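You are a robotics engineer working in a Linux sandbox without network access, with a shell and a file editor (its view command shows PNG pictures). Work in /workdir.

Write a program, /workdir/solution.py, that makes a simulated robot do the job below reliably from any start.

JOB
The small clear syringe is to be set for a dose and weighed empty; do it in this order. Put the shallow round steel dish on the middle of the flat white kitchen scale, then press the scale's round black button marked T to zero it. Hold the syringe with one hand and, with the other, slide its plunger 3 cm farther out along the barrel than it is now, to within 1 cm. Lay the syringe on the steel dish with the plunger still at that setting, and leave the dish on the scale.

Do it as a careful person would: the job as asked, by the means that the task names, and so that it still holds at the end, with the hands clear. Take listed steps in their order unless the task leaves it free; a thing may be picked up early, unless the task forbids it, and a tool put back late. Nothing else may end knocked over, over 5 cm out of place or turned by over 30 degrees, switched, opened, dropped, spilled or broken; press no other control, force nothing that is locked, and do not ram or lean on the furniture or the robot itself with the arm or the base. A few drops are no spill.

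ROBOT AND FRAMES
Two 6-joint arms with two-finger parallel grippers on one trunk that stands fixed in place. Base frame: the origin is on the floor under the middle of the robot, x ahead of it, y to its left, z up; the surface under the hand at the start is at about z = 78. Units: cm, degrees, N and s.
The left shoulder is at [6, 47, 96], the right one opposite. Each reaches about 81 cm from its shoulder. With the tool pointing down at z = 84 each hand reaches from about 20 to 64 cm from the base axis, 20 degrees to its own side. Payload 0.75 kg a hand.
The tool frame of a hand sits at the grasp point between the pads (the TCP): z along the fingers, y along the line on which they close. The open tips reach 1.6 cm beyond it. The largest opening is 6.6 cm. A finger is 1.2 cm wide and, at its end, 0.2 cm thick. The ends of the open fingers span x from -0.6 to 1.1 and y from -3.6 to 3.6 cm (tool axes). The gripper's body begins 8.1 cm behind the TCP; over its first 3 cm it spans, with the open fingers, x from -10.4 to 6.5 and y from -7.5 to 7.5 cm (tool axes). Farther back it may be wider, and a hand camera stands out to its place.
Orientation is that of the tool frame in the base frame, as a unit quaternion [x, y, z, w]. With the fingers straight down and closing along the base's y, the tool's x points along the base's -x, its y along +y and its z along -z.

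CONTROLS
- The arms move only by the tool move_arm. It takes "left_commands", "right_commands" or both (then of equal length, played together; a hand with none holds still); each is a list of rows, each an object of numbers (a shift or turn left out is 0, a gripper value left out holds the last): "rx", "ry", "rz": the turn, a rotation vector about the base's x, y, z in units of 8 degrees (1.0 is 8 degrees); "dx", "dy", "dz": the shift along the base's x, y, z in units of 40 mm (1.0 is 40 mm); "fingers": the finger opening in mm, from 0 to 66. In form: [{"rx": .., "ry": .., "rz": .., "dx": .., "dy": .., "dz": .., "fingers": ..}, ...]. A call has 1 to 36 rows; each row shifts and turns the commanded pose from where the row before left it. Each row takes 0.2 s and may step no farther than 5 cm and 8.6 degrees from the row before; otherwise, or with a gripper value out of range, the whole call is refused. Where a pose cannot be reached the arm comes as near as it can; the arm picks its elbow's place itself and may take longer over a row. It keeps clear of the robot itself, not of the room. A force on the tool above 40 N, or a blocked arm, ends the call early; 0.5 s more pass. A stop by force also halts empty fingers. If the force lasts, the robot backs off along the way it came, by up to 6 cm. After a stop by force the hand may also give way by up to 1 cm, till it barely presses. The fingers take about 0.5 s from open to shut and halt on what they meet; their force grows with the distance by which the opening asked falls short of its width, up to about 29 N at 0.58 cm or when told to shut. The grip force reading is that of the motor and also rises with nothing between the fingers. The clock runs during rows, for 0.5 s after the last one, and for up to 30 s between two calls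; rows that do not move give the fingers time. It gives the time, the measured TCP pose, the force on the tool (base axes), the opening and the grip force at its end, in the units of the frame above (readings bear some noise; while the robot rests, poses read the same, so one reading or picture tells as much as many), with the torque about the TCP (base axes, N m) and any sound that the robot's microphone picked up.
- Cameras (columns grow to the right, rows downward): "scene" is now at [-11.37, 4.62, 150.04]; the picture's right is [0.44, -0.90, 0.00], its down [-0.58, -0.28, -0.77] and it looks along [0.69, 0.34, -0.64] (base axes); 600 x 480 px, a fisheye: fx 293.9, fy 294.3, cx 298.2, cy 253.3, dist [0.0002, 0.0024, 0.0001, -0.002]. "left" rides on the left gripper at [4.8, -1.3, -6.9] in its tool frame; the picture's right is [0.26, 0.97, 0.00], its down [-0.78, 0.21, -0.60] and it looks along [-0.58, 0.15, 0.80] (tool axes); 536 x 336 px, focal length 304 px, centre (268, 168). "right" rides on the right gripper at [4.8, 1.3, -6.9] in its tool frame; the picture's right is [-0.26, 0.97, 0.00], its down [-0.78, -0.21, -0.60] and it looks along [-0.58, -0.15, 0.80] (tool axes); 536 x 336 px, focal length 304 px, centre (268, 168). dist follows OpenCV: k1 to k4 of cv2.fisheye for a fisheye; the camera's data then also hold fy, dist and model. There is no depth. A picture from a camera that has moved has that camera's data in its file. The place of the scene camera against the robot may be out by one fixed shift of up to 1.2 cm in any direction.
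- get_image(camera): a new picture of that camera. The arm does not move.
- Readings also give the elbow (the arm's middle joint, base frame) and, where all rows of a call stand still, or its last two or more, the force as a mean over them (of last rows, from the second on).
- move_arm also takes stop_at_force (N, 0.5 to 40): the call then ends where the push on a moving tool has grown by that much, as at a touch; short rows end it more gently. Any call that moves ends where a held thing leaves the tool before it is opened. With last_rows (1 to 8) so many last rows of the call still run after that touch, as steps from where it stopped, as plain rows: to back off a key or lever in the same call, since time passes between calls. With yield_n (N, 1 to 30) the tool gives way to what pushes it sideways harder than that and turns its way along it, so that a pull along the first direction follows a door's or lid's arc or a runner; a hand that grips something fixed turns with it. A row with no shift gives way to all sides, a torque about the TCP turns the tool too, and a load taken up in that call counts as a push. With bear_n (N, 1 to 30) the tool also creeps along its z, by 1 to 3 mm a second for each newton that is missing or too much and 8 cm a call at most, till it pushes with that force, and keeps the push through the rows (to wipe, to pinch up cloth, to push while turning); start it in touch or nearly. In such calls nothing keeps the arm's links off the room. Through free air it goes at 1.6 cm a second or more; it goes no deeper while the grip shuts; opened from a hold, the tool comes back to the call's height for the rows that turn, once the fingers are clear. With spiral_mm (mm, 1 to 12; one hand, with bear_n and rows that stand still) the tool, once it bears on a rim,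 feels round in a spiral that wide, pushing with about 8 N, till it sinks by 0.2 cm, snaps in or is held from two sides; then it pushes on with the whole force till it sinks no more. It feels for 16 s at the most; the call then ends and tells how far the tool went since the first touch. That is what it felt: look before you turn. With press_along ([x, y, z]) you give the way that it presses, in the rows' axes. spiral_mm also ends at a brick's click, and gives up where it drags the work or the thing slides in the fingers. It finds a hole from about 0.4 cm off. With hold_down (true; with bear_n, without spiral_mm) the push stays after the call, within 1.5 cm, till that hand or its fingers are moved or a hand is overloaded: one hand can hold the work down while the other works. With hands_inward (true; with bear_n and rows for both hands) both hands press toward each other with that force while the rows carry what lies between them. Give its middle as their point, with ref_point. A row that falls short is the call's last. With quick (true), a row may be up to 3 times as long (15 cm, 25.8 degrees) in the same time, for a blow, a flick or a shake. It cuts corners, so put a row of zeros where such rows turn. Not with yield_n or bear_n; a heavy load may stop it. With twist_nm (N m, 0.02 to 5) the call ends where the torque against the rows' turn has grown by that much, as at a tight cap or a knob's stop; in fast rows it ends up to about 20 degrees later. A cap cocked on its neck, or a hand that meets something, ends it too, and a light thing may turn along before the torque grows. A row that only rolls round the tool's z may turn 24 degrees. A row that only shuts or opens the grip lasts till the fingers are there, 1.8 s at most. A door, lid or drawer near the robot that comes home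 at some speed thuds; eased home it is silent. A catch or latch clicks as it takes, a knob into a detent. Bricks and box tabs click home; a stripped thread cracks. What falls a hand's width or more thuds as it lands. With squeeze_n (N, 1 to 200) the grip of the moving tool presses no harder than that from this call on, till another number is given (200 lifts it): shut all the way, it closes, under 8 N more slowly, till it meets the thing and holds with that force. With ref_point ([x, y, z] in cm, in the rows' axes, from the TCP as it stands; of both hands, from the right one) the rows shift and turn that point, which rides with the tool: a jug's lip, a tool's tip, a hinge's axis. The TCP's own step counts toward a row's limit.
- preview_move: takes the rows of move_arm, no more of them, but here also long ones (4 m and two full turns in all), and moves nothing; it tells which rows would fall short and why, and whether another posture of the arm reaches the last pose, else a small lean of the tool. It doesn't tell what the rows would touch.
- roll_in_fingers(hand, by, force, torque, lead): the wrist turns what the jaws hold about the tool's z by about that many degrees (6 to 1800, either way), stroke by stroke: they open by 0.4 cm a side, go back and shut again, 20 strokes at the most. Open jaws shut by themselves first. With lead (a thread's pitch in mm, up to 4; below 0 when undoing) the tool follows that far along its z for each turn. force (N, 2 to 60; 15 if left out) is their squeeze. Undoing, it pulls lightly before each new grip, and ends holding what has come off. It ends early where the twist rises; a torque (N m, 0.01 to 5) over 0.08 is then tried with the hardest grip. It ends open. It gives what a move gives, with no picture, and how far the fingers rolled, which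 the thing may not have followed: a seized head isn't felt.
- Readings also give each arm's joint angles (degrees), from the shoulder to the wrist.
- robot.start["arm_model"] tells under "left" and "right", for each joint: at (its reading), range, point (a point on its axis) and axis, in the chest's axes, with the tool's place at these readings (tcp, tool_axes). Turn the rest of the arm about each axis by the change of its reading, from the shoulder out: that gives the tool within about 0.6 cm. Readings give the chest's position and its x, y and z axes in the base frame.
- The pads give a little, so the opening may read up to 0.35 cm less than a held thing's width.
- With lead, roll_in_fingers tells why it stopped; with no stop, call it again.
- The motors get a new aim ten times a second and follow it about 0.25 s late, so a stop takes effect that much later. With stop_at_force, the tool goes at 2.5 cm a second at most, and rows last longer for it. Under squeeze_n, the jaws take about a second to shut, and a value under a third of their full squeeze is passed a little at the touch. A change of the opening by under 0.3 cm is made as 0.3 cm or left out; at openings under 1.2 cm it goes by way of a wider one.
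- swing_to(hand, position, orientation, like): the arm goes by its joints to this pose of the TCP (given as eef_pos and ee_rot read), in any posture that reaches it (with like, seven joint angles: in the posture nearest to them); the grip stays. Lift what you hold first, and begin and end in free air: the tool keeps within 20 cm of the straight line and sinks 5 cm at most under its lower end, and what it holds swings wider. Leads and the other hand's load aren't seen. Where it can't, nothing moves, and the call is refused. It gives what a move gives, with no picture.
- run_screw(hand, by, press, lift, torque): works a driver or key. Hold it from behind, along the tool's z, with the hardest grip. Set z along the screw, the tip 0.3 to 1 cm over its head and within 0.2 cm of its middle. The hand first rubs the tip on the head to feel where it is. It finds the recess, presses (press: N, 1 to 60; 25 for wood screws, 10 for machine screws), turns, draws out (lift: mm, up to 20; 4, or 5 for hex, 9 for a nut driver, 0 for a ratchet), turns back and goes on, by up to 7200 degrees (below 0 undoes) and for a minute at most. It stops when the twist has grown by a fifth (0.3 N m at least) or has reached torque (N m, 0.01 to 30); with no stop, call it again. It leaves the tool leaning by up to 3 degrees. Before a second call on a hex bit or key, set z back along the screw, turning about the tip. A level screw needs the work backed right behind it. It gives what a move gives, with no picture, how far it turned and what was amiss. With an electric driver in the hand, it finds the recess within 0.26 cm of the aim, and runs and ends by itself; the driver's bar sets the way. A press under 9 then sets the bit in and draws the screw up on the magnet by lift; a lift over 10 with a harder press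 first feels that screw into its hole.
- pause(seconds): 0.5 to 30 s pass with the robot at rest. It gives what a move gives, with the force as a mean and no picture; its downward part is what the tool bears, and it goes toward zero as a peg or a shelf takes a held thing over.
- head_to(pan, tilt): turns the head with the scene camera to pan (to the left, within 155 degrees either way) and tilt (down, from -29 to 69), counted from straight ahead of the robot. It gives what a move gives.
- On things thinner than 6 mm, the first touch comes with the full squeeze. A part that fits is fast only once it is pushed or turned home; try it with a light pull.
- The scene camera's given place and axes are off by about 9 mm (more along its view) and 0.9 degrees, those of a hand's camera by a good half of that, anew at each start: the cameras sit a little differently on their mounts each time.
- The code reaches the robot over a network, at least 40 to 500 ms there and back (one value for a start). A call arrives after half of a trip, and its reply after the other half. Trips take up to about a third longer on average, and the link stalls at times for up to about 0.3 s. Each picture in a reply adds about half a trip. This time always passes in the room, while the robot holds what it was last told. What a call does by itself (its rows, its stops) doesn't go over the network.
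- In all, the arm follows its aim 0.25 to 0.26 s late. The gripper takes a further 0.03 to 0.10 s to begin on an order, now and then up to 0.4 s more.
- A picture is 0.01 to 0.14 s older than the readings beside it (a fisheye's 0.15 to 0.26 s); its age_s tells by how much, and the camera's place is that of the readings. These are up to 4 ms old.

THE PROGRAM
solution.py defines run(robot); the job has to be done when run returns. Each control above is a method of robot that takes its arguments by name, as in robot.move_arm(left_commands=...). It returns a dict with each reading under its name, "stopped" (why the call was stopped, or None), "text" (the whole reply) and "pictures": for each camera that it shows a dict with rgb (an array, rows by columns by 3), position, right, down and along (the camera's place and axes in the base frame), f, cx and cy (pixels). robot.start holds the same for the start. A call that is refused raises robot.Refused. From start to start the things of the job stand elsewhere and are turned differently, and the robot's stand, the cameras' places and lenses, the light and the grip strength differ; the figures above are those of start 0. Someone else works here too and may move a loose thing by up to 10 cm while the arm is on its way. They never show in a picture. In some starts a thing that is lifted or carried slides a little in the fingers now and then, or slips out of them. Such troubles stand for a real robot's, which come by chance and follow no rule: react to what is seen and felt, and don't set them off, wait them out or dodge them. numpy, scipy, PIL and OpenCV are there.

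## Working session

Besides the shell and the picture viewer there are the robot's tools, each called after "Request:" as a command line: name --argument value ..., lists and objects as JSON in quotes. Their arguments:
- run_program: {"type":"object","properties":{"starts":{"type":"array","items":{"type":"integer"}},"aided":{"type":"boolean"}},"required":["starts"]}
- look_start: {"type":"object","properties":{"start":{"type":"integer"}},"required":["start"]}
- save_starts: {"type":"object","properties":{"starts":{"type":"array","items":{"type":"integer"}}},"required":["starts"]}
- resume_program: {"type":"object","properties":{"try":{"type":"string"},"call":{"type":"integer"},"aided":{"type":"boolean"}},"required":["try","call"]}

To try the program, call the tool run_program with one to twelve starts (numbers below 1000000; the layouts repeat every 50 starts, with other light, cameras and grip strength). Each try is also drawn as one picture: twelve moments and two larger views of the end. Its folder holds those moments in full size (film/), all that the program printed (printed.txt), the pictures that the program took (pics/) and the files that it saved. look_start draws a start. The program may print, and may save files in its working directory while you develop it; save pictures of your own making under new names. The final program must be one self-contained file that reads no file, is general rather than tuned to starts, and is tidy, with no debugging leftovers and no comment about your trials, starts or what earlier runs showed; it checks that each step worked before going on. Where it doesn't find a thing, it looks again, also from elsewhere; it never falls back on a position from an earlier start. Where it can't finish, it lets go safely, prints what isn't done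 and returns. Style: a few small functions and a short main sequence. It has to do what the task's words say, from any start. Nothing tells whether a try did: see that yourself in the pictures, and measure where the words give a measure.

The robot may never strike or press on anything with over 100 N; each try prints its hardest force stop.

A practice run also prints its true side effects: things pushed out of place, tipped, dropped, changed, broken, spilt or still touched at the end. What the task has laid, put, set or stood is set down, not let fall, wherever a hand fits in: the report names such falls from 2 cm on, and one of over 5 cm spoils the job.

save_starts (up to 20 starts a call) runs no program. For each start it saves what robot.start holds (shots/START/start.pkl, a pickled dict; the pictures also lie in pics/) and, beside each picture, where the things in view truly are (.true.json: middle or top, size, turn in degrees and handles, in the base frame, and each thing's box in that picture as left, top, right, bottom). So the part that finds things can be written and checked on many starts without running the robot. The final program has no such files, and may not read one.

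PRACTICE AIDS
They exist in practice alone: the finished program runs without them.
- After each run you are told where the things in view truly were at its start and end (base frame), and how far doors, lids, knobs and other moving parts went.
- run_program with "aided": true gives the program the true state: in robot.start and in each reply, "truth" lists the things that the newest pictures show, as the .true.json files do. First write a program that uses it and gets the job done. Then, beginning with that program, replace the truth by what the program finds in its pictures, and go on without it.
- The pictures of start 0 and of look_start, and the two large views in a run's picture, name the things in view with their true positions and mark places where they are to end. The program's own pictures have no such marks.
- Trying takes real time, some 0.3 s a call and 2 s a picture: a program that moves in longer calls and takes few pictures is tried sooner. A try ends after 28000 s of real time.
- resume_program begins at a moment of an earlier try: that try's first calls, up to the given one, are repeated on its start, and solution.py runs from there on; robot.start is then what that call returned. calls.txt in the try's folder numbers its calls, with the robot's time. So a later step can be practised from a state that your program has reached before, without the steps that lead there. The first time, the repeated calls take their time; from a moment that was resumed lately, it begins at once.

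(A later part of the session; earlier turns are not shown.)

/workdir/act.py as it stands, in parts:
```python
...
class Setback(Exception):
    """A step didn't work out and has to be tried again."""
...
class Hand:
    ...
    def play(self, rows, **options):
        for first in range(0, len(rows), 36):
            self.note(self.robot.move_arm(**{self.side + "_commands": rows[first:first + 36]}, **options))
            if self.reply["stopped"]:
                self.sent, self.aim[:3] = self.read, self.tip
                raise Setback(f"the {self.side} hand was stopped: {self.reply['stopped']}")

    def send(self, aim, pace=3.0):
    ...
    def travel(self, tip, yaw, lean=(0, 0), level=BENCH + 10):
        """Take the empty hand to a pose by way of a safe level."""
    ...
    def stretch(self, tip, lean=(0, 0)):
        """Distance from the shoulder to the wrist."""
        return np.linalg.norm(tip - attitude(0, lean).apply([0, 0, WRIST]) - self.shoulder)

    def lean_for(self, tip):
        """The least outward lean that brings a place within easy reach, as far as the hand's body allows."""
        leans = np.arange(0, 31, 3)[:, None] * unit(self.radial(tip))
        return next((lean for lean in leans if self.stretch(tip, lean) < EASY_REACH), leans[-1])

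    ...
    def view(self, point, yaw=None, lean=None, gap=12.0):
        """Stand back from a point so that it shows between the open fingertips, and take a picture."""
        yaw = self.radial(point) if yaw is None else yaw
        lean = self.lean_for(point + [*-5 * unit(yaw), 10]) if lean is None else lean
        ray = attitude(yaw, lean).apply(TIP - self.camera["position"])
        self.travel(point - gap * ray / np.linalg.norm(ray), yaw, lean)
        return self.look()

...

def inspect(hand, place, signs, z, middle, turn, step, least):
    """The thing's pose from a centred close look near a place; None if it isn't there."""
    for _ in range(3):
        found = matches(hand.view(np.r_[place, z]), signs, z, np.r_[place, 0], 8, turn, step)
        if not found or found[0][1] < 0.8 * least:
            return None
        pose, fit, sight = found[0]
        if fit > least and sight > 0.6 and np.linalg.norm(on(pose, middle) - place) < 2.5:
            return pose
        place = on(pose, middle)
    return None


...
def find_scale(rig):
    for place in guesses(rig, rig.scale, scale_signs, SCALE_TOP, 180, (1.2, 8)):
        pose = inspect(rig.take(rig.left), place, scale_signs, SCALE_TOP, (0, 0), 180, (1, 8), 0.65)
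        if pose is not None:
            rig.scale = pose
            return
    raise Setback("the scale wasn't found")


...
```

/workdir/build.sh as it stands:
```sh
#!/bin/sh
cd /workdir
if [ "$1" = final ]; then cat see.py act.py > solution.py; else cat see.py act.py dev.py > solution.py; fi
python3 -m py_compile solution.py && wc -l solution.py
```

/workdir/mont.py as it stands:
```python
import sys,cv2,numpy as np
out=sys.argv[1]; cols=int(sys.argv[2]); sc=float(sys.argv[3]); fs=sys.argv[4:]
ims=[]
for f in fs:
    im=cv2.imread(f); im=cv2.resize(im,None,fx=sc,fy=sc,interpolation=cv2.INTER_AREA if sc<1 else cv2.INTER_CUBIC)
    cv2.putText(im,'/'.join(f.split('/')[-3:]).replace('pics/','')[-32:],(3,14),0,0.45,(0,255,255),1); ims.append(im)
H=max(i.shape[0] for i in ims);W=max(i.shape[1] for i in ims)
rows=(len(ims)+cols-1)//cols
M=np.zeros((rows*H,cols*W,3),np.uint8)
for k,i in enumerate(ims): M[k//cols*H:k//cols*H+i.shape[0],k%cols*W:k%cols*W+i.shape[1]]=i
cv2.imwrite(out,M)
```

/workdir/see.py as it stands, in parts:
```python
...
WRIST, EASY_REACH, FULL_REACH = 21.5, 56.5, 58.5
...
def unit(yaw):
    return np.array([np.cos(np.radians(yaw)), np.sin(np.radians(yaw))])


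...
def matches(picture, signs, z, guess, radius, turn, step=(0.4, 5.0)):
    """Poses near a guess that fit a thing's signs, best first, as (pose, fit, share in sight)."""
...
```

```bash
cd /workdir && cut -c1-220 runs/005_start0/log.txt | head -120
```

```text
[  0    0.0] prepare .
[  1    1.2]   . r n=3 aim [ 37.4  -18.1   99.63   0.11   0.     0.  ] tip [ 37.38 -18.06  99.64] d [-0.01  0.04  0.01] rot [-0.   0.1 -0. ] F [-3.5, -1.6, -3.6] w 6.59 0.1
[  2    3.5]   . l n=8 aim [29. 35. 99.  0.  0.  0.] tip [29.09 34.82 99.37] d [ 0.09 -0.18  0.37] rot [-0.2  0.5 -0.2] F [11.6, -6.3, 4.7] w 6.59 0.1
[  2    3.5]   calibrate right [ 32 -16]
[  3    5.7]     . r n=8 aim [ 32.   -16.    92.    50.01   0.     0.  ] tip [ 32.07 -16.16  91.57] d [ 0.07 -0.16 -0.43] rot [-0.6  1.  -0.6] F [10.2, 10.5, 0.4] w 6.59 0.1
[  5    6.8]     . r n=1 aim [ 32.   -16.    94.5   50.01   0.     0.  ] tip [ 31.85 -16.27  93.47] d [-0.15 -0.27 -1.03] rot [-1.   1.7 -0.2] F [0.9, 1.2, -8.4] w 6.59 0.0
[  6    8.1]     . r n=3 aim [ 26.   -21.    94.    50.01   0.     0.  ] tip [ 26.18 -21.05  93.86] d [ 0.18 -0.05 -0.14] rot [-0.6  1.2 -0.1] F [8.4, 10.1, 1.8] w 6.59 0.1
[  8    9.3]     . r n=2 aim [ 26.   -21.    97.5   50.01   0.     0.  ] tip [ 25.92 -21.17  96.94] d [-0.08 -0.17 -0.56] rot [-0.8  1.4  0. ] F [2.0, 1.5, -7.3] w 6.59 0.0
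[  9   10.6]     . r n=3 aim [ 33.   -24.    97.    50.01   0.     0.  ] tip [ 32.75 -24.17  97.52] d [-0.25 -0.17  0.52] rot [0.5 0.5 0. ] F [-8.7, -8.9, -3.9] w 6.59 0.1
[ 10   10.6]     camera_shift . (., ., .) 6.59
[ 10   10.6]       -> ([-0.86 -0.52  0.11], 0.62104505)
[ 10   10.6]     hand_skew [ 1.36  1.65 -1.3 ] 385
[ 10   10.6]     shift [-0.86 -0.52  0.11] skew [ 1.36  1.65 -1.3 ]
[ 11   12.6]   . l n=3 aim [29. 35. 99.  0.  0.  0.] tip [29.01 35.01 99.27] d [0.01 0.01 0.27] rot [-0.2  0.5 -0.1] F [6.2, -4.7, 1.8] w 6.59 0.1
[ 12   14.8]   . r n=8 aim [ 29. -35.  99.   0.   0.   0.] tip [ 29.14 -34.71  99.2 ] d [0.14 0.29 0.2 ] rot [0.1 0.3 0.6] F [10.3, 6.2, 1.0] w 6.59 0.1
[ 12   14.8]   calibrate left [32  8]
[ 13   17.5]     . l n=10 aim [ 32.     8.    92.   -56.31   0.    -0.  ] tip [31.97  8.52 92.21] d [-0.03  0.52  0.21] rot [-0.5  0.7  0.5] F [-10.5, 16.3, -3.8] w 6.59 0.0
[ 15   18.6]     . l n=1 aim [ 32.     8.    94.5  -56.31   0.     0.  ] tip [31.99  8.37 93.85] d [-0.01  0.37 -0.65] rot [0.2 1.1 0.3] F [-6.0, 10.8, -5.9] w 6.59 0.0
[ 16   19.9]     . l n=3 aim [ 26.    13.    94.   -56.31   0.    -0.  ] tip [26.11 13.14 93.52] d [ 0.11  0.14 -0.48] rot [0.6 1.4 0. ] F [10.1, -15.0, 1.8] w 6.59 0.2
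[ 18   21.2]     . l n=2 aim [ 26.    13.    97.5  -56.31   0.     0.  ] tip [25.91 13.33 96.47] d [-0.09  0.33 -1.03] rot [1.  1.7 0.1] F [0.5, 0.6, -9.1] w 6.59 0.1
[ 19   22.5]     . l n=3 aim [ 33.    16.    97.   -56.31   0.    -0.  ] tip [32.59 16.17 97.3 ] d [-0.41  0.17  0.3 ] rot [-0.6  0.8  0. ] F [-11.4, 13.1, -6.2] w 6.59 0.1
[ 20   22.5]     camera_shift . (., ., .) 6.59
[ 20   22.5]       -> ([-0.34 -0.4   0.19], 0.5794073)
[ 20   22.5]     hand_skew [-1.07  0.57  1.16] 380
[ 20   22.5]     shift [-0.34 -0.4   0.19] skew [-1.07  0.57  1.16]
[ 20   22.5] tare .
[ 20   22.5]   place_dish .
[ 20   22.5]     find_scale .
[ 21   24.0]       . l n=1 aim [ 33.    16.    99.5  -56.31   0.     0.  ] tip [32.86 16.26 99.48] d [-0.14  0.26 -0.02] rot [-0.3  1.3  0.6] F [-9.4, 11.4, -7.6] w 6.59 0.1
[ 22   26.4]       . l n=9 aim [29. 35. 99.  0.  0.  0.] tip [28.97 34.73 99.2 ] d [-0.03 -0.27  0.2 ] rot [-0.3  0.6 -0.4] F [10.3, -6.7, 4.8] w 6.59 0.1
[ 25   29.0]       matches scale_signs z=79.80 [([39.51, 11.47, 88.86], 0.94, 1.0), ([39.51, 11.47, 88.85], 0.94, 1.0), ([39.52, 11.29, -90.38], 0.66, 1.0)] 0.5s
[ 25   29.0]       view left [39.51 11.47 79.8 ]
[ 26   31.9]         . l n=8 aim [ 34.55  14.45  90.31 -46.67   0.    -0.  ] tip [34.26 14.91 90.51] d [-0.3   0.46  0.2 ] rot [-0.4  0.9  0.7] F [-10.9, 12.4, -3.3] w 6.59 0.0
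[ 27   31.9]         -> .
[ 27   31.9]       matches scale_signs z=79.80 [([48.09, 13.13, -76.1], 0.44, 0.89), ([48.09, 13.14, -76.18], 0.44, 0.89), ([40.06, 12.22, 88.64], 0.92, 0.41)] 0.2s
[ 27   31.9]       view left [39.51 11.47 79.8 ]
[ 28   33.2]         . l n=1 aim [ 34.55  14.45  90.31 -46.67   0.    -0.  ] tip [34.23 14.7  90.54] d [-0.32  0.24  0.23] rot [-0.5  0.8 -0.1] F [-8.2, 6.9, -0.2] w 6.59 0.0
[ 29   33.2]         -> .
[ 29   33.2]       matches scale_signs z=79.80 [([44.72, 12.11, 90.07], 0.48, 0.87), ([48.37, 13.36, -80.18], 0.44, 0.9), ([48.38, 13.32, -80.26], 0.44, 0.9)] 0.2s
[ 29   33.2]       view left [39.52 11.29 79.8 ]
[ 30   34.5]         . l n=1 aim [ 34.56  14.28  90.31 -46.82   0.    -0.  ] tip [34.25 14.7  90.46] d [-0.31  0.42  0.15] rot [-0.4  0.9  0.1] F [-10.4, 12.2, -1.7] w 6.59 0.1
[ 31   34.5]         -> .
[ 31   34.5]       matches scale_signs z=79.80 [([48.37, 13.22, -79.95], 0.42, 0.9), ([40.01, 12.19, -90.7], 0.54, 0.69), ([40.01, 12.19, 89.29], 0.95, 0.39)] 0.2s
[ 32   36.4]       . l n=4 aim [ 34.56  14.28  99.5  -46.82   0.     0.  ] tip [34.49 14.36 98.07] d [-0.07  0.08 -1.43] rot [0.8 2.  0.1] F [-0.8, 0.8, -8.3] w 6.59 0.1
[ 33   38.7]       . l n=8 aim [29. 35. 99.  0.  0.  0.] tip [29.03 34.79 99.16] d [ 0.03 -0.21  0.16] rot [-0.4  0.6 -0.6] F [11.6, -6.8, 4.3] w 6.59 0.1
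[ 36   41.2]       matches scale_signs z=79.80 [([39.72, 11.59, 88.68], 0.93, 1.0), ([39.72, 11.6, 88.66], 0.93, 1.0), ([39.71, 11.41, -90.36], 0.67, 1.0)] 0.5s
[ 36   41.2]       view left [39.72 11.59 79.8 ]
[ 37   44.1]         . l n=8 aim [ 34.74  14.55  90.31 -46.4    0.    -0.  ] tip [34.46 15.18 90.52] d [-0.29  0.63  0.21] rot [-0.3  0.9  0.6] F [-10.9, 12.4, -1.5] w 6.59 0.1
[ 38   44.1]         -> .
[ 38   44.1]       matches scale_signs z=79.80 [([44.74, 12.12, 90.03], 0.49, 0.85), ([44.67, 12.16, 89.6], 0.48, 0.84), ([48.41, 13.27, -80.04], 0.44, 0.89)] 0.2s
[ 38   44.1]       view left [39.72 11.6  79.8 ]
[ 39   45.5]         . l n=1 aim [ 34.75  14.55  90.31 -46.39   0.    -0.  ] tip [34.53 14.91 90.52] d [-0.21  0.36  0.21] rot [-0.5  0.7  0.4] F [-11.3, 12.9, -1.8] w 6.59 0.0
[ 40   45.5]         -> .
[ 40   45.5]       matches scale_signs z=79.80 [([44.65, 12.16, 89.62], 0.49, 0.84), ([48.13, 13.12, -76.52], 0.44, 0.9), ([48.14, 13.08, -76.41], 0.44, 0.9)] 0.2s
[ 40   45.5]       view left [39.71 11.41 79.8 ]
[ 41   46.7]         . l n=1 aim [ 34.74  14.38  90.31 -46.55   0.    -0.  ] tip [34.63 14.79 90.48] d [-0.11  0.41  0.17] rot [-0.5  0.7  0.5] F [-10.8, 14.1, -3.4] w 6.59 0.0
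[ 42   46.7]         -> .
[ 42   46.7]       matches scale_signs z=79.80 [([44.7, 12.09, 89.79], 0.49, 0.86), ([44.71, 12.07, 89.85], 0.49, 0.86), ([48.08, 13.08, -76.53], 0.43, 0.9)] 0.2s
[ 42   46.7]       view left [ 28.  -30.   79.8]
[ 43   50.5]         . l n=13 aim [ 23.73 -20.74  88.   -74.05   8.24 -28.85] tip [ 23.77 -20.34  87.45] d [ 0.04  0.4  -0.55] rot [0.3 1.2 0. ] F [-3.6, 15.3, 0.1] w 6.59 0.0
[ 44   51.4]         . l n=1 aim [ 23.73 -20.74  86.12 -74.05   8.24 -28.85] tip [ 23.79 -20.36  84.76] d [ 0.06  0.38 -1.36] rot [ 1.   1.4 -0. ] F [4.6, -15.4, 1.4] w 6.59 0.1
[ 45   51.4]         -> .
[ 45   51.4]       matches scale_signs z=79.80 [([33.06, -38.13, 88.01], 0.48, 0.88), ([39.3, -36.57, -104.83], 0.44, 0.74), ([33.84, -38.19, -61.3], 0.34, 0.88)] 0.2s
[ 45   51.4]       view left [ 28.  -18.   79.8]
[ 46   52.6]         . l n=1 aim [ 23.73 -20.74  88.5  -74.05   8.24 -28.85] tip [ 23.74 -20.33  87.89] d [ 0.01  0.41 -0.61] rot [ 0.2  1.2 -0.2] F [-2.6, 10.7, 0.9] w 6.59 0.0
[ 47   53.6]            TEXT ['left hand out of reach, approached as far as the arm can: row 1 (row 1: joint 2 at its end (1 is at the shoulder); short by 2.3 cm and 1.0 degrees)', "left joints allow a turn about the too
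[ 47   53.6]         . l n=4 aim [ 23.52  -9.63  88.   -71.3    7.69 -22.73] tip [ 23.64 -19.82  85.45] d [  0.13 -10.19  -2.55] rot [-3.3  0.1 -3.1] F [-0.7, 2.6, -6.0] w 6.59 0.0
[ 48   54.5]         . l n=1 aim [ 23.52  -9.63  87.14 -71.3    7.69 -22.73] tip [ 23.69 -19.76  84.51] d [  0.17 -10.13  -2.63] rot [-3.  -0.1 -2.9] F [7.7, -29.7, -3.2] w 6.59 0.1
[ 49   54.5]         -> .
[ 49   54.5]       matches scale_signs z=79.80 [([29.37, -20.09, 177.97], 0.69, 0.48), ([29.1, -19.04, -129.01], 0.63, 0.52), ([29.14, -19.06, -129.27], 0.62, 0.52)] 0.2s
[ 49   54.5]       view left [ 29.37 -20.09  79.8 ]
[ 50   55.9]         . l n=1 aim [ 23.52  -9.63  88.5  -71.3    7.69 -22.73] tip [ 23.74 -20.05  88.15] d [  0.23 -10.42  -0.35] rot [-4.8 -0.6 -2.9] F [-2.5, 11.4, 0.5] w 6.59 0.1
[ 51   57.0]         . l n=2 aim [ 24.57 -11.09  88.   -70.8    9.87 -28.33] tip [ 24.45 -21.25  85.28] d [ -0.13 -10.16  -2.72] rot [-2.7 -0.2 -3.2] F [10.2, -37.3, -2.6] w 6.59 0.1
[ 52   57.9]         . l n=1 aim [ 24.57 -11.09  86.12 -70.8    9.87 -28.33] tip [ 24.48 -21.23  83.71] d [ -0.09 -10.15  -2.41] rot [-2.9 -0.4 -3.2] F [9.6, -37.6, -2.8] w 6.59 0.0
[ 53   57.9]         -> .
[ 53   57.9]       matches scale_signs z=79.80 [([31.88, -19.5, -146.77], 0.57, 0.51), ([31.86, -19.5, -146.67], 0.57, 0.51), ([25.62, -18.85, -111.3], 0.53, 0.53)] 0.1s
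[ 53   57.9]       view left [ 31.88 -19.5   79.8 ]
[ 54   59.1]         . l n=1 aim [ 24.57 -11.09  88.5  -70.8    9.87 -28.33] tip [ 24.49 -21.29  85.81] d [ -0.09 -10.2   -2.69] rot [-2.9 -0.3 -3.3] F [-3.2, 8.8, -6.4] w 6.59 0.1
[ 55   59.9]         . l n=1 aim [ 26.77 -10.67  88.   -68.73  10.88 -27.96] tip [ 26.69 -20.91  86.42] d [ -0.08 -10.24  -1.58] rot [-3.5 -0.7 -3.4] F [-4.7, 16.1, -3.8] w 6.59 0.1
[ 56   60.8]         . l n=1 aim [ 26.77 -10.67  86.12 -68.73  10.88 -27.96] tip [ 26.79 -21.14  85.35] d [  0.03 -10.46  -0.76] rot [-4.4 -1.  -3.4] F [6.5, -22.3, 2.6] w 6.59 0.0
[ 57   60.8]         -> .
[ 57   60.8]       matches scale_signs z=79.80 [([33.85, -19.93, -147.12], 0.55, 0.54), ([29.87, -19.5, -123.18], 0.52, 0.56), ([29.88, -19.49, -123.28], 0.52, 0.56)] 0.2s
[ 57   60.8]       view left [28.  -6.  79.8]
[ 58   62.2]            TEXT ['left hand out of reach, approached as far as the arm can: row 2 (row 2: the arm is stretched; short by 0.5 cm and 0.0 degrees)', "left joints allow a turn about the tool's z of: [170.0, -17
[ 58   62.2]         . l n=2 aim [ 26.77 -10.67  90.81 -68.73  10.88 -27.96] tip [ 26.81 -21.1   90.35] d [  0.04 -10.43  -0.46] rot [-5.1 -1.3 -3.4] F [-5.6, 15.3, 0.2] w 6.59 0.1
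[ 59   63.3]            TEXT ['left hand out of reach, approached as far as the arm can: row 2 (row 2: the arm is stretched; short by 1.3 cm and 5.0 degrees)', "left joints allow a turn about the tool's z of: [170.0, -17
[ 59   63.3]         . l n=6 aim [ 24.42  -1.45  90.31 -67.46   0.    -0.  ] tip [ 26.41 -19.39  89.74] d [  1.99 -17.93  -0.57] rot [-28.5  -9.3  -4.5] F [-4.6, 11.6, -1.0] w 6.59 0.1
[ 60   63.3]         -> .
[ 60   63.3]       matches scale_signs z=79.80 [([31.26, -13.36, -89.57], 0.2, 0.48), ([34.39, -12.03, -108.94], 0.2, 0.47), ([36.53, -14.99, -162.64], 0.18, 0.5)] 0.2s
[ 60   63.3]       view left [28.   6.  79.8]
[ 61   65.3]         . l n=4 aim [ 23.99  10.17  90.31 -61.78   0.    -0.  ] tip [25.77 -7.8  88.92] d [  1.79 -17.97  -1.4 ] rot [-26.1 -11.6  -4.7] F [6.1, -20.7, -0.7] w 6.59 0.1
[ 62   65.3]         -> .
[ 62   65.3]       matches scale_signs z=79.80 [([26.07, -1.29, -96.51], 0.62, 0.46), ([32.37, -0.41, -132.3], 0.57, 0.47), ([34.74, -1.19, -147.14], 0.53, 0.49)] 0.2s
[ 62   65.3]       view left [26.07 -1.29 79.8 ]
[ 63   67.0]         . l n=3 aim [ 22.49   3.26  90.31 -67.43   0.    -0.  ] tip [ 24.66 -14.34  90.54] d [  2.18 -17.59   0.23] rot [-29.   -9.5  -4.1] F [-6.9, 24.3, -2.9] w 6.59 0.1
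[ 64   67.0]         -> .
[ 64   67.0]       matches scale_signs z=79.80 [([32.08, -7.93, -131.1], 0.22, 0.46), ([32.1, -7.93, -131.1], 0.22, 0.46), ([34.97, -9.13, -148.66], 0.2, 0.48)] 0.1s
[ 64   67.0]       view left [28.  18.  79.8]
[ 65   69.4]         . l n=7 aim [ 23.39  21.49  90.31 -52.82   0.    -0.  ] tip [25.55  3.54 89.88] d [  2.16 -17.96  -0.43] rot [-24.5 -15.8  -4.8] F [5.8, -15.3, -1.0] w 6.59 0.1
[ 66   69.4]         -> .
[ 66   69.4]       matches scale_signs z=79.80 [([37.98, 10.58, -164.84], 0.64, 0.51), ([21.96, 7.85, -60.3], 0.68, 0.43), ([27.82, 12.8, -104.47], 0.67, 0.42)] 0.1s
[ 66   69.4]       view left [37.98 10.58 79.8 ]
[ 67   71.5]         . l n=5 aim [ 33.13  13.74  90.31 -48.72   0.    -0.  ] tip [35.12 -3.78 90.62] d [  2.   -17.51   0.31] rot [-24.6 -18.1  -4.5] F [-9.8, 17.0, -2.8] w 6.59 0.0
[ 68   71.5]         -> .
[ 68   71.5]       matches scale_signs z=79.80 [([38.83, 2.49, -86.19], 0.45, 0.49), ([41.06, 3.91, -99.91], 0.46, 0.47), ([45.77, 4.44, -127.83], 0.41, 0.51)] 0.1s
[ 68   71.5]       view left [ 40.  -30.   79.8]
[ 69   73.9]            TEXT ['left hand out of reach, approached as far as the arm can: row 7 (row 7: joint 2 at its end (1 is at the shoulder); short by 3.0 cm and 3.0 degrees)', "left joints allow a turn about the too
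[ 69   73.9]         . l n=12 aim [ 34.5  -21.41  88.   -66.18  12.12 -27.44] tip [ 36.14 -21.47  89.31] d [ 1.64 -0.06  1.31] rot [-14.6  -4.7   4.6] F [-3.6, 9.7, 2.4] w 6.59 0.0
[ 70   75.0]         . l n=1 aim [ 34.5  -21.41  86.12 -66.18  12.12 -27.44] tip [ 35.89 -21.02  84.44] d [ 1.39  0.39 -1.68] rot [-12.6  -3.9   4.3] F [14.4, -32.3, -4.0] w 6.59 0.2
[ 71   75.0]         -> .
[ 71   75.0]       matches scale_signs z=79.80 [([37.81, -37.49, -89.64], 0.47, 0.8), ([44.89, -33.02, 124.03], 0.47, 0.81), ([40.39, -35.74, 0.72], 0.43, 0.85)] 0.2s
[ 71   75.0]       view left [ 40.  -18.   79.8]
[ 72   76.3]         . l n=1 aim [ 34.5  -21.41  88.5  -66.18  12.12 -27.44] tip [ 36.08 -21.44  89.72] d [ 1.59 -0.04  1.22] rot [-14.7  -4.8   4.5] F [-4.2, 10.6, 2.0] w 6.59 0.0
[ 73   78.0]         . l n=4 aim [ 33.94  -9.79  88.   -62.39  13.9  -26.58] tip [35.13 -9.8  87.43] d [ 1.19 -0.01 -0.57] rot [-12.8  -5.    4.1] F [9.9, -19.1, -3.9] w 6.59 0.0
[ 74   78.8]         . l n=1 aim [ 33.94  -9.79  86.12 -62.39  13.9  -26.58] tip [35.26 -9.83 87.44] d [ 1.32 -0.04  1.32] rot [-14.2  -5.8   4.4] F [4.6, -10.5, 3.7] w 6.59 0.0
[ 75   78.8]         -> .
[ 75   78.8]       matches scale_signs z=79.80 [([49.11, -23.88, 73.2], 0.45, 0.9), ([47.15, -26.72, 154.96], 0.4, 0.95), ([48.17, -19.19, -116.82], 0.37, 0.94)] 0.2s
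[ 75   78.8]       view left [40.  -6.  79.8]
[ 76   80.9]         . l n=5 aim [ 34.56  -0.42  88.92 -57.32   6.48 -10.1 ] tip [35.85 -0.69 88.97] d [ 1.29 -0.28  0.04] rot [-12.3  -7.8   4.2] F [9.4, -15.7, -2.3] w 6.59 0.1
[ 77   80.9]         -> .
```

```bash
cd /workdir && ls runs/005_start0/pics | head -20; grep -n "TEXT" runs/005_start0/log.txt | head -3 | cut -c1-700; python3 mont.py v/a.png 2 1 $(ls runs/005_start0/pics/*left.png | sed -n 4,7p)
```

```text
000_left.json
000_left.png
000_right.json
000_right.png
000_scene.json
000_scene.png
005_right.json
005_right.png
008_right.json
008_right.png
011_right.json
011_right.png
017_left.json
017_left.png
020_left.json
020_left.png
023_left.json
023_left.png
030_scene.json
030_scene.png
66:[ 47   53.6]            TEXT ['left hand out of reach, approached as far as the arm can: row 1 (row 1: joint 2 at its end (1 is at the shoulder); short by 2.3 cm and 1.0 degrees)', "left joints allow a turn about the tool's z of: [170.0, -170.0]"]
84:[ 58   62.2]            TEXT ['left hand out of reach, approached as far as the arm can: row 2 (row 2: the arm is stretched; short by 0.5 cm and 0.0 degrees)', "left joints allow a turn about the tool's z of: [170.0, -170.0]"]
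86:[ 59   63.3]            TEXT ['left hand out of reach, approached as far as the arm can: row 2 (row 2: the arm is stretched; short by 1.3 cm and 5.0 degrees)', "left joints allow a turn about the tool's z of: [170.0, -170.0]"]
```

View /workdir/v/a.png

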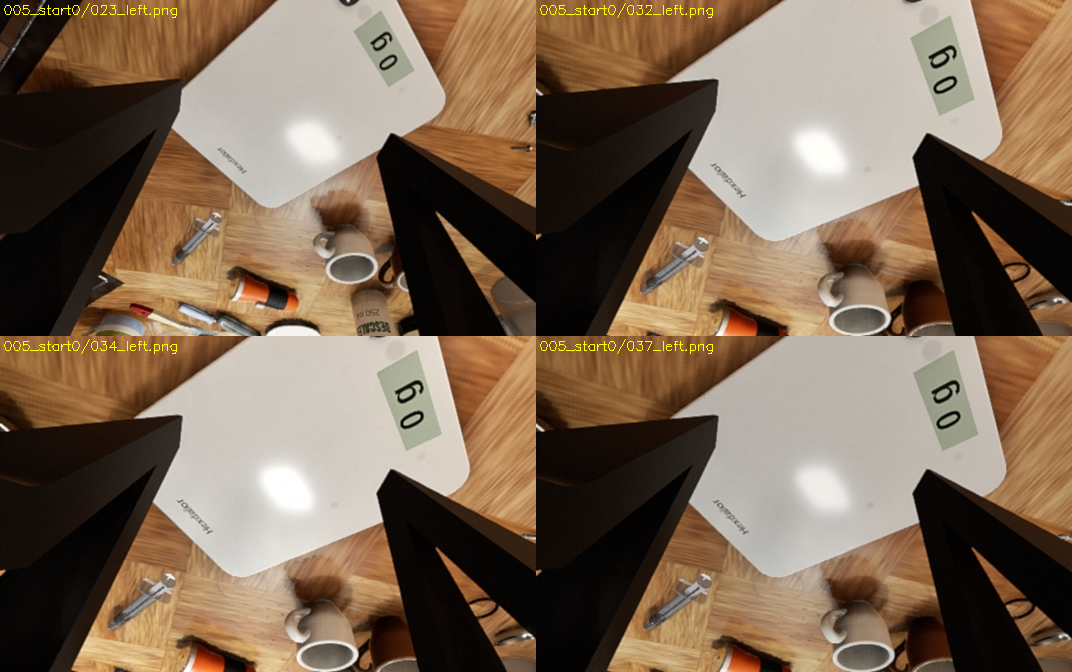

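```bash
cd /workdir && python3 - <<'EOF'
import pickle,numpy as np
s=pickle.load(open('shots/0/start.pkl','rb'))
import pprint
pprint.pprint(s['arm_model']['left'],width=200)
print(s['text'][:1500])
EOF
sed -n 44,50p runs/005_start0/calls.txt | cut -c1-400
```

```text
{'at': [51.41, 14.24, 0.0, 76.16, 0.02, 90.37, 51.26],
 'axis': [[0.0, 0.0, -1.0], [0.7816, 0.6237, 0.0], [0.0, 0.0, 0.0], [0.7816, 0.6237, 0.0], [-0.6237, 0.7816, 0.007], [0.7816, 0.6237, -0.0003], [0.0086, -0.0103, 0.9999]],
 'point': [[6.0, 47.0, -4.8], [6.0, 47.0, 0.0], [6.0, 47.0, 0.0], [14.2, 36.72, 27.61], [26.68, 21.09, 27.47], [32.91, 13.27, 27.4], [32.82, 13.38, 16.93]],
 'range': [[-175.0, 175.0], [-104.0, 70.0], [0.0, 0.0], [2.0, 178.0], [-175.0, 175.0], [-105.0, 126.0], [-175.0, 175.0]],
 'slides': [False, False, False, False, False, False, False],
 'tcp': [32.75, 13.48, 7.43],
 'tool_axes': [[-1.0, 0.0018, 0.0079], [0.0019, 0.9999, 0.0103], [-0.0078, 0.0103, -0.9999]]}
time_s: 0.0
left_eef_pos: [32.77, 13.46, 103.44]
left_ee_rot: [0.001, 1.0, 0.005, -0.004]
left_contact_force: [0.2, -0.1, -0.7]
left_ft_torque: [-0.02, -0.04, 0.02]
left_grip_width: 6.59
left_grasp_force: 0.0
left_joint angles: [51.4, 14.2, 0.0, 76.2, 0.0, 90.4, 51.3]
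left_elbow: [14.2, 36.7, 123.6]
right_eef_pos: [37.71, -18.09, 101.18]
right_ee_rot: [-0.001, 1.0, -0.004, -0.004]
right_contact_force: [-0.2, -0.1, 0.2]
right_ft_torque: [-0.02, 0.0, -0.01]
right_grip_width: 6.59
right_grasp_force: 0.0
right_joint angles: [42.4, 14.5, 0.0, 80.1, 0.0, 86.1, 42.2]
right_elbow: [15.79, -38.1, 123.62]
chest position: [-0.0, -0.02, 96.01]
chest axes: [[1.0, -0.0004, 0.0], [0.0004, 1.0, 0.0], [0.0, 0.0, 1.0]]
head pan, tilt: [26.4, 39.9]
44 51.4 s move_arm
45 51.5 s get_image
46 52.6 s move_arm
47 53.6 s move_arm
48 54.5 s move_arm
49 54.6 s get_image
50 55.9 s move_arm
```

```bash
cd /workdir && python3 - <<'EOF'
s=open('act.py').read()
s=s.replace('''            if self.reply["stopped"]:
                self.sent, self.aim[:3] = self.read, self.tip
                raise Setback(f"the {self.side} hand was stopped: {self.reply['stopped']}")
''','''            if self.reply["stopped"] or "out of reach" in self.reply["text"]:
                self.sent, self.aim[:3] = self.read, self.tip
                raise Setback(f"the {self.side} hand was stopped: {self.reply['stopped'] or 'out of reach'}")
''')
s=s.replace('''        self.travel(point - gap * ray / np.linalg.norm(ray), yaw, lean)
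''','''        tip = point - gap * ray / np.linalg.norm(ray)
        while self.stretch(tip, lean) > FULL_REACH:
            tip += (self.shoulder - tip) * [0.02, 0.02, 0]
        self.travel(tip, yaw, lean)
''')
s=s.replace('''lean = self.lean_for(point + [*-5 * unit(yaw), 10]) if lean is None else lean''','''lean = self.lean_for(point + gap * np.r_[-0.45 * unit(yaw), 0.9]) if lean is None else lean''')
s=s.replace('def inspect(hand, place, signs, z, middle, turn, step, least):','def inspect(hand, place, signs, z, middle, turn, step, least, gap=12):')
s=s.replace('matches(hand.view(np.r_[place, z]), signs','matches(hand.view(np.r_[place, z], gap=gap), signs')
s=s.replace("(0, 0), 180, (1, 8), 0.65)","(0, 0), 180, (1, 8), 0.65, 24)")
open('act.py','w').write(s)
EOF
./build.sh
```

```text
897 solution.py
```

Request:
run_program --starts '[0]' --aided true

```text
start 0: the program ran to its end; ended at 358 s after 257 calls; force stops 1, the hardest at 40 N; side effects: none; picture: runs/006_start0/film.png
truly, at the start (base frame, cm): screw dish middle [27.7, -7.6, 79.2], turned 39.0 degrees; kitchen scale pan top [40.0, 10.2, 79.8], turned 180.0 degrees; kitchen scale tare button middle [34.5, 20.6, 79.9], slid to -0.0 (shut 0.0, open 0.2); syringe middle [47.5, -12.9, 78.8], turned 103.0 degrees; syringe plunger middle [46.7, -9.5, 78.9], slid to 1.0 (shut 0.0, open 5.4); kitchen scale middle [40.0, 12.0, 78.9], turned 180.0 degrees; torch switch middle [61.3, -11.5, 81.6], slid to -0.0 (shut 0.0, open 0.6); pocket torch middle [62.2, -11.1, 79.7], turned 20.0 degrees; blue screwdriver middle [63.7, -25.6, 78.7], turned -172.0 degrees; striped mug middle [53.6, -40.9, 82.5], turned -149.0 degrees; espresso cup middle [58.0, 5.0, 80.8], turned -160.0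 degrees; flat brush middle [60.8, -32.7, 78.4], turned -170.0 degrees; casing screw middle [55.7, 28.7, 78.2], turned -20.0 degrees; casing screw middle [58.6, 26.9, 78.2], turned -125.0 degrees; grey screwdriver middle [74.9, -23.0, 79.1], turned -178.0 degrees; espresso cup middle [66.0, 10.0, 80.8], turned -90.0 degrees
truly, at the end (base frame, cm): screw dish middle [40.0, 11.1, 81.0], turned 69.0 degrees; kitchen scale pan top [39.5, 10.7, 79.8], turned 180.0 degrees; syringe middle [29.9, -10.4, 78.8], turned -86.0 degrees; syringe plunger middle [30.4, -16.6, 78.9], slid to 3.86 (shut 0.0, open 5.4); striped mug middle [53.6, -40.9, 82.5], turned -149.0 degrees; kitchen scale middle [39.5, 12.5, 78.9], turned 180.0 degrees; drip grid middle [41.0, -59.9, 81.3], turned 180.0 degrees; flat brush middle [60.8, -32.7, 78.4], turned -170.0 degrees; blue screwdriver middle [63.7, -25.6, 78.7], turned -172.0 degrees; drip tray middle [50.2, -61.2, 80.5], slid to 11.5 (shut 0.0, open 23.0); grounds box middle [54.0, -62.4, 83.3], turned 180.0 degrees
truly, parts that move: kitchen scale tare button slides from 0 (shut) to 2 (open) mm: -0 at the start, -0 to 2.1 on the way, -0 at the end; syringe plunger slides from 0 (shut) to 54 (open) mm: 10 at the start, 9.8 to 38.6 on the way, 38.6 at the end; torch switch slides from 0 (shut) to 6 (open) mm: -0 at the start, -0 to -0 on the way, -0 at the end; coffee spout slides from 0 (shut) to 12 (open) mm: 0 at the start, 0 to 0 on the way, 0 at the end; coffee key slides from 0 (shut) to 2 (open) mm: -0 at the start, -0 to -0 on the way, -0 at the end; rinse key slides from 0 (shut) to 2 (open) mm: -0 at the start, -0 to -0 on the way, -0 at the end; drip tray slides from 0 (shut) to 230 (open) mm: 115 at the start, 115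 to 115 on the way, 115 at the end; aroma dial turns from 0 (shut) to 120 (open) degrees: 0 at the start, 0 to 0 on the way, 0 at the end
Setback: the right hand was stopped: stopped in row 1 (right hand): the force on the tool passed its limit at 40 N (the readings are from after the stop); the commanded pose is now the measured one
Setback: the left hand didn't close on the thing
Setback: the left hand was stopped: out of reach
Setback: the left hand was stopped: out of reach
Not done: plunger set and syringe on the dish
calls 257 pics 32 time 358.0
```

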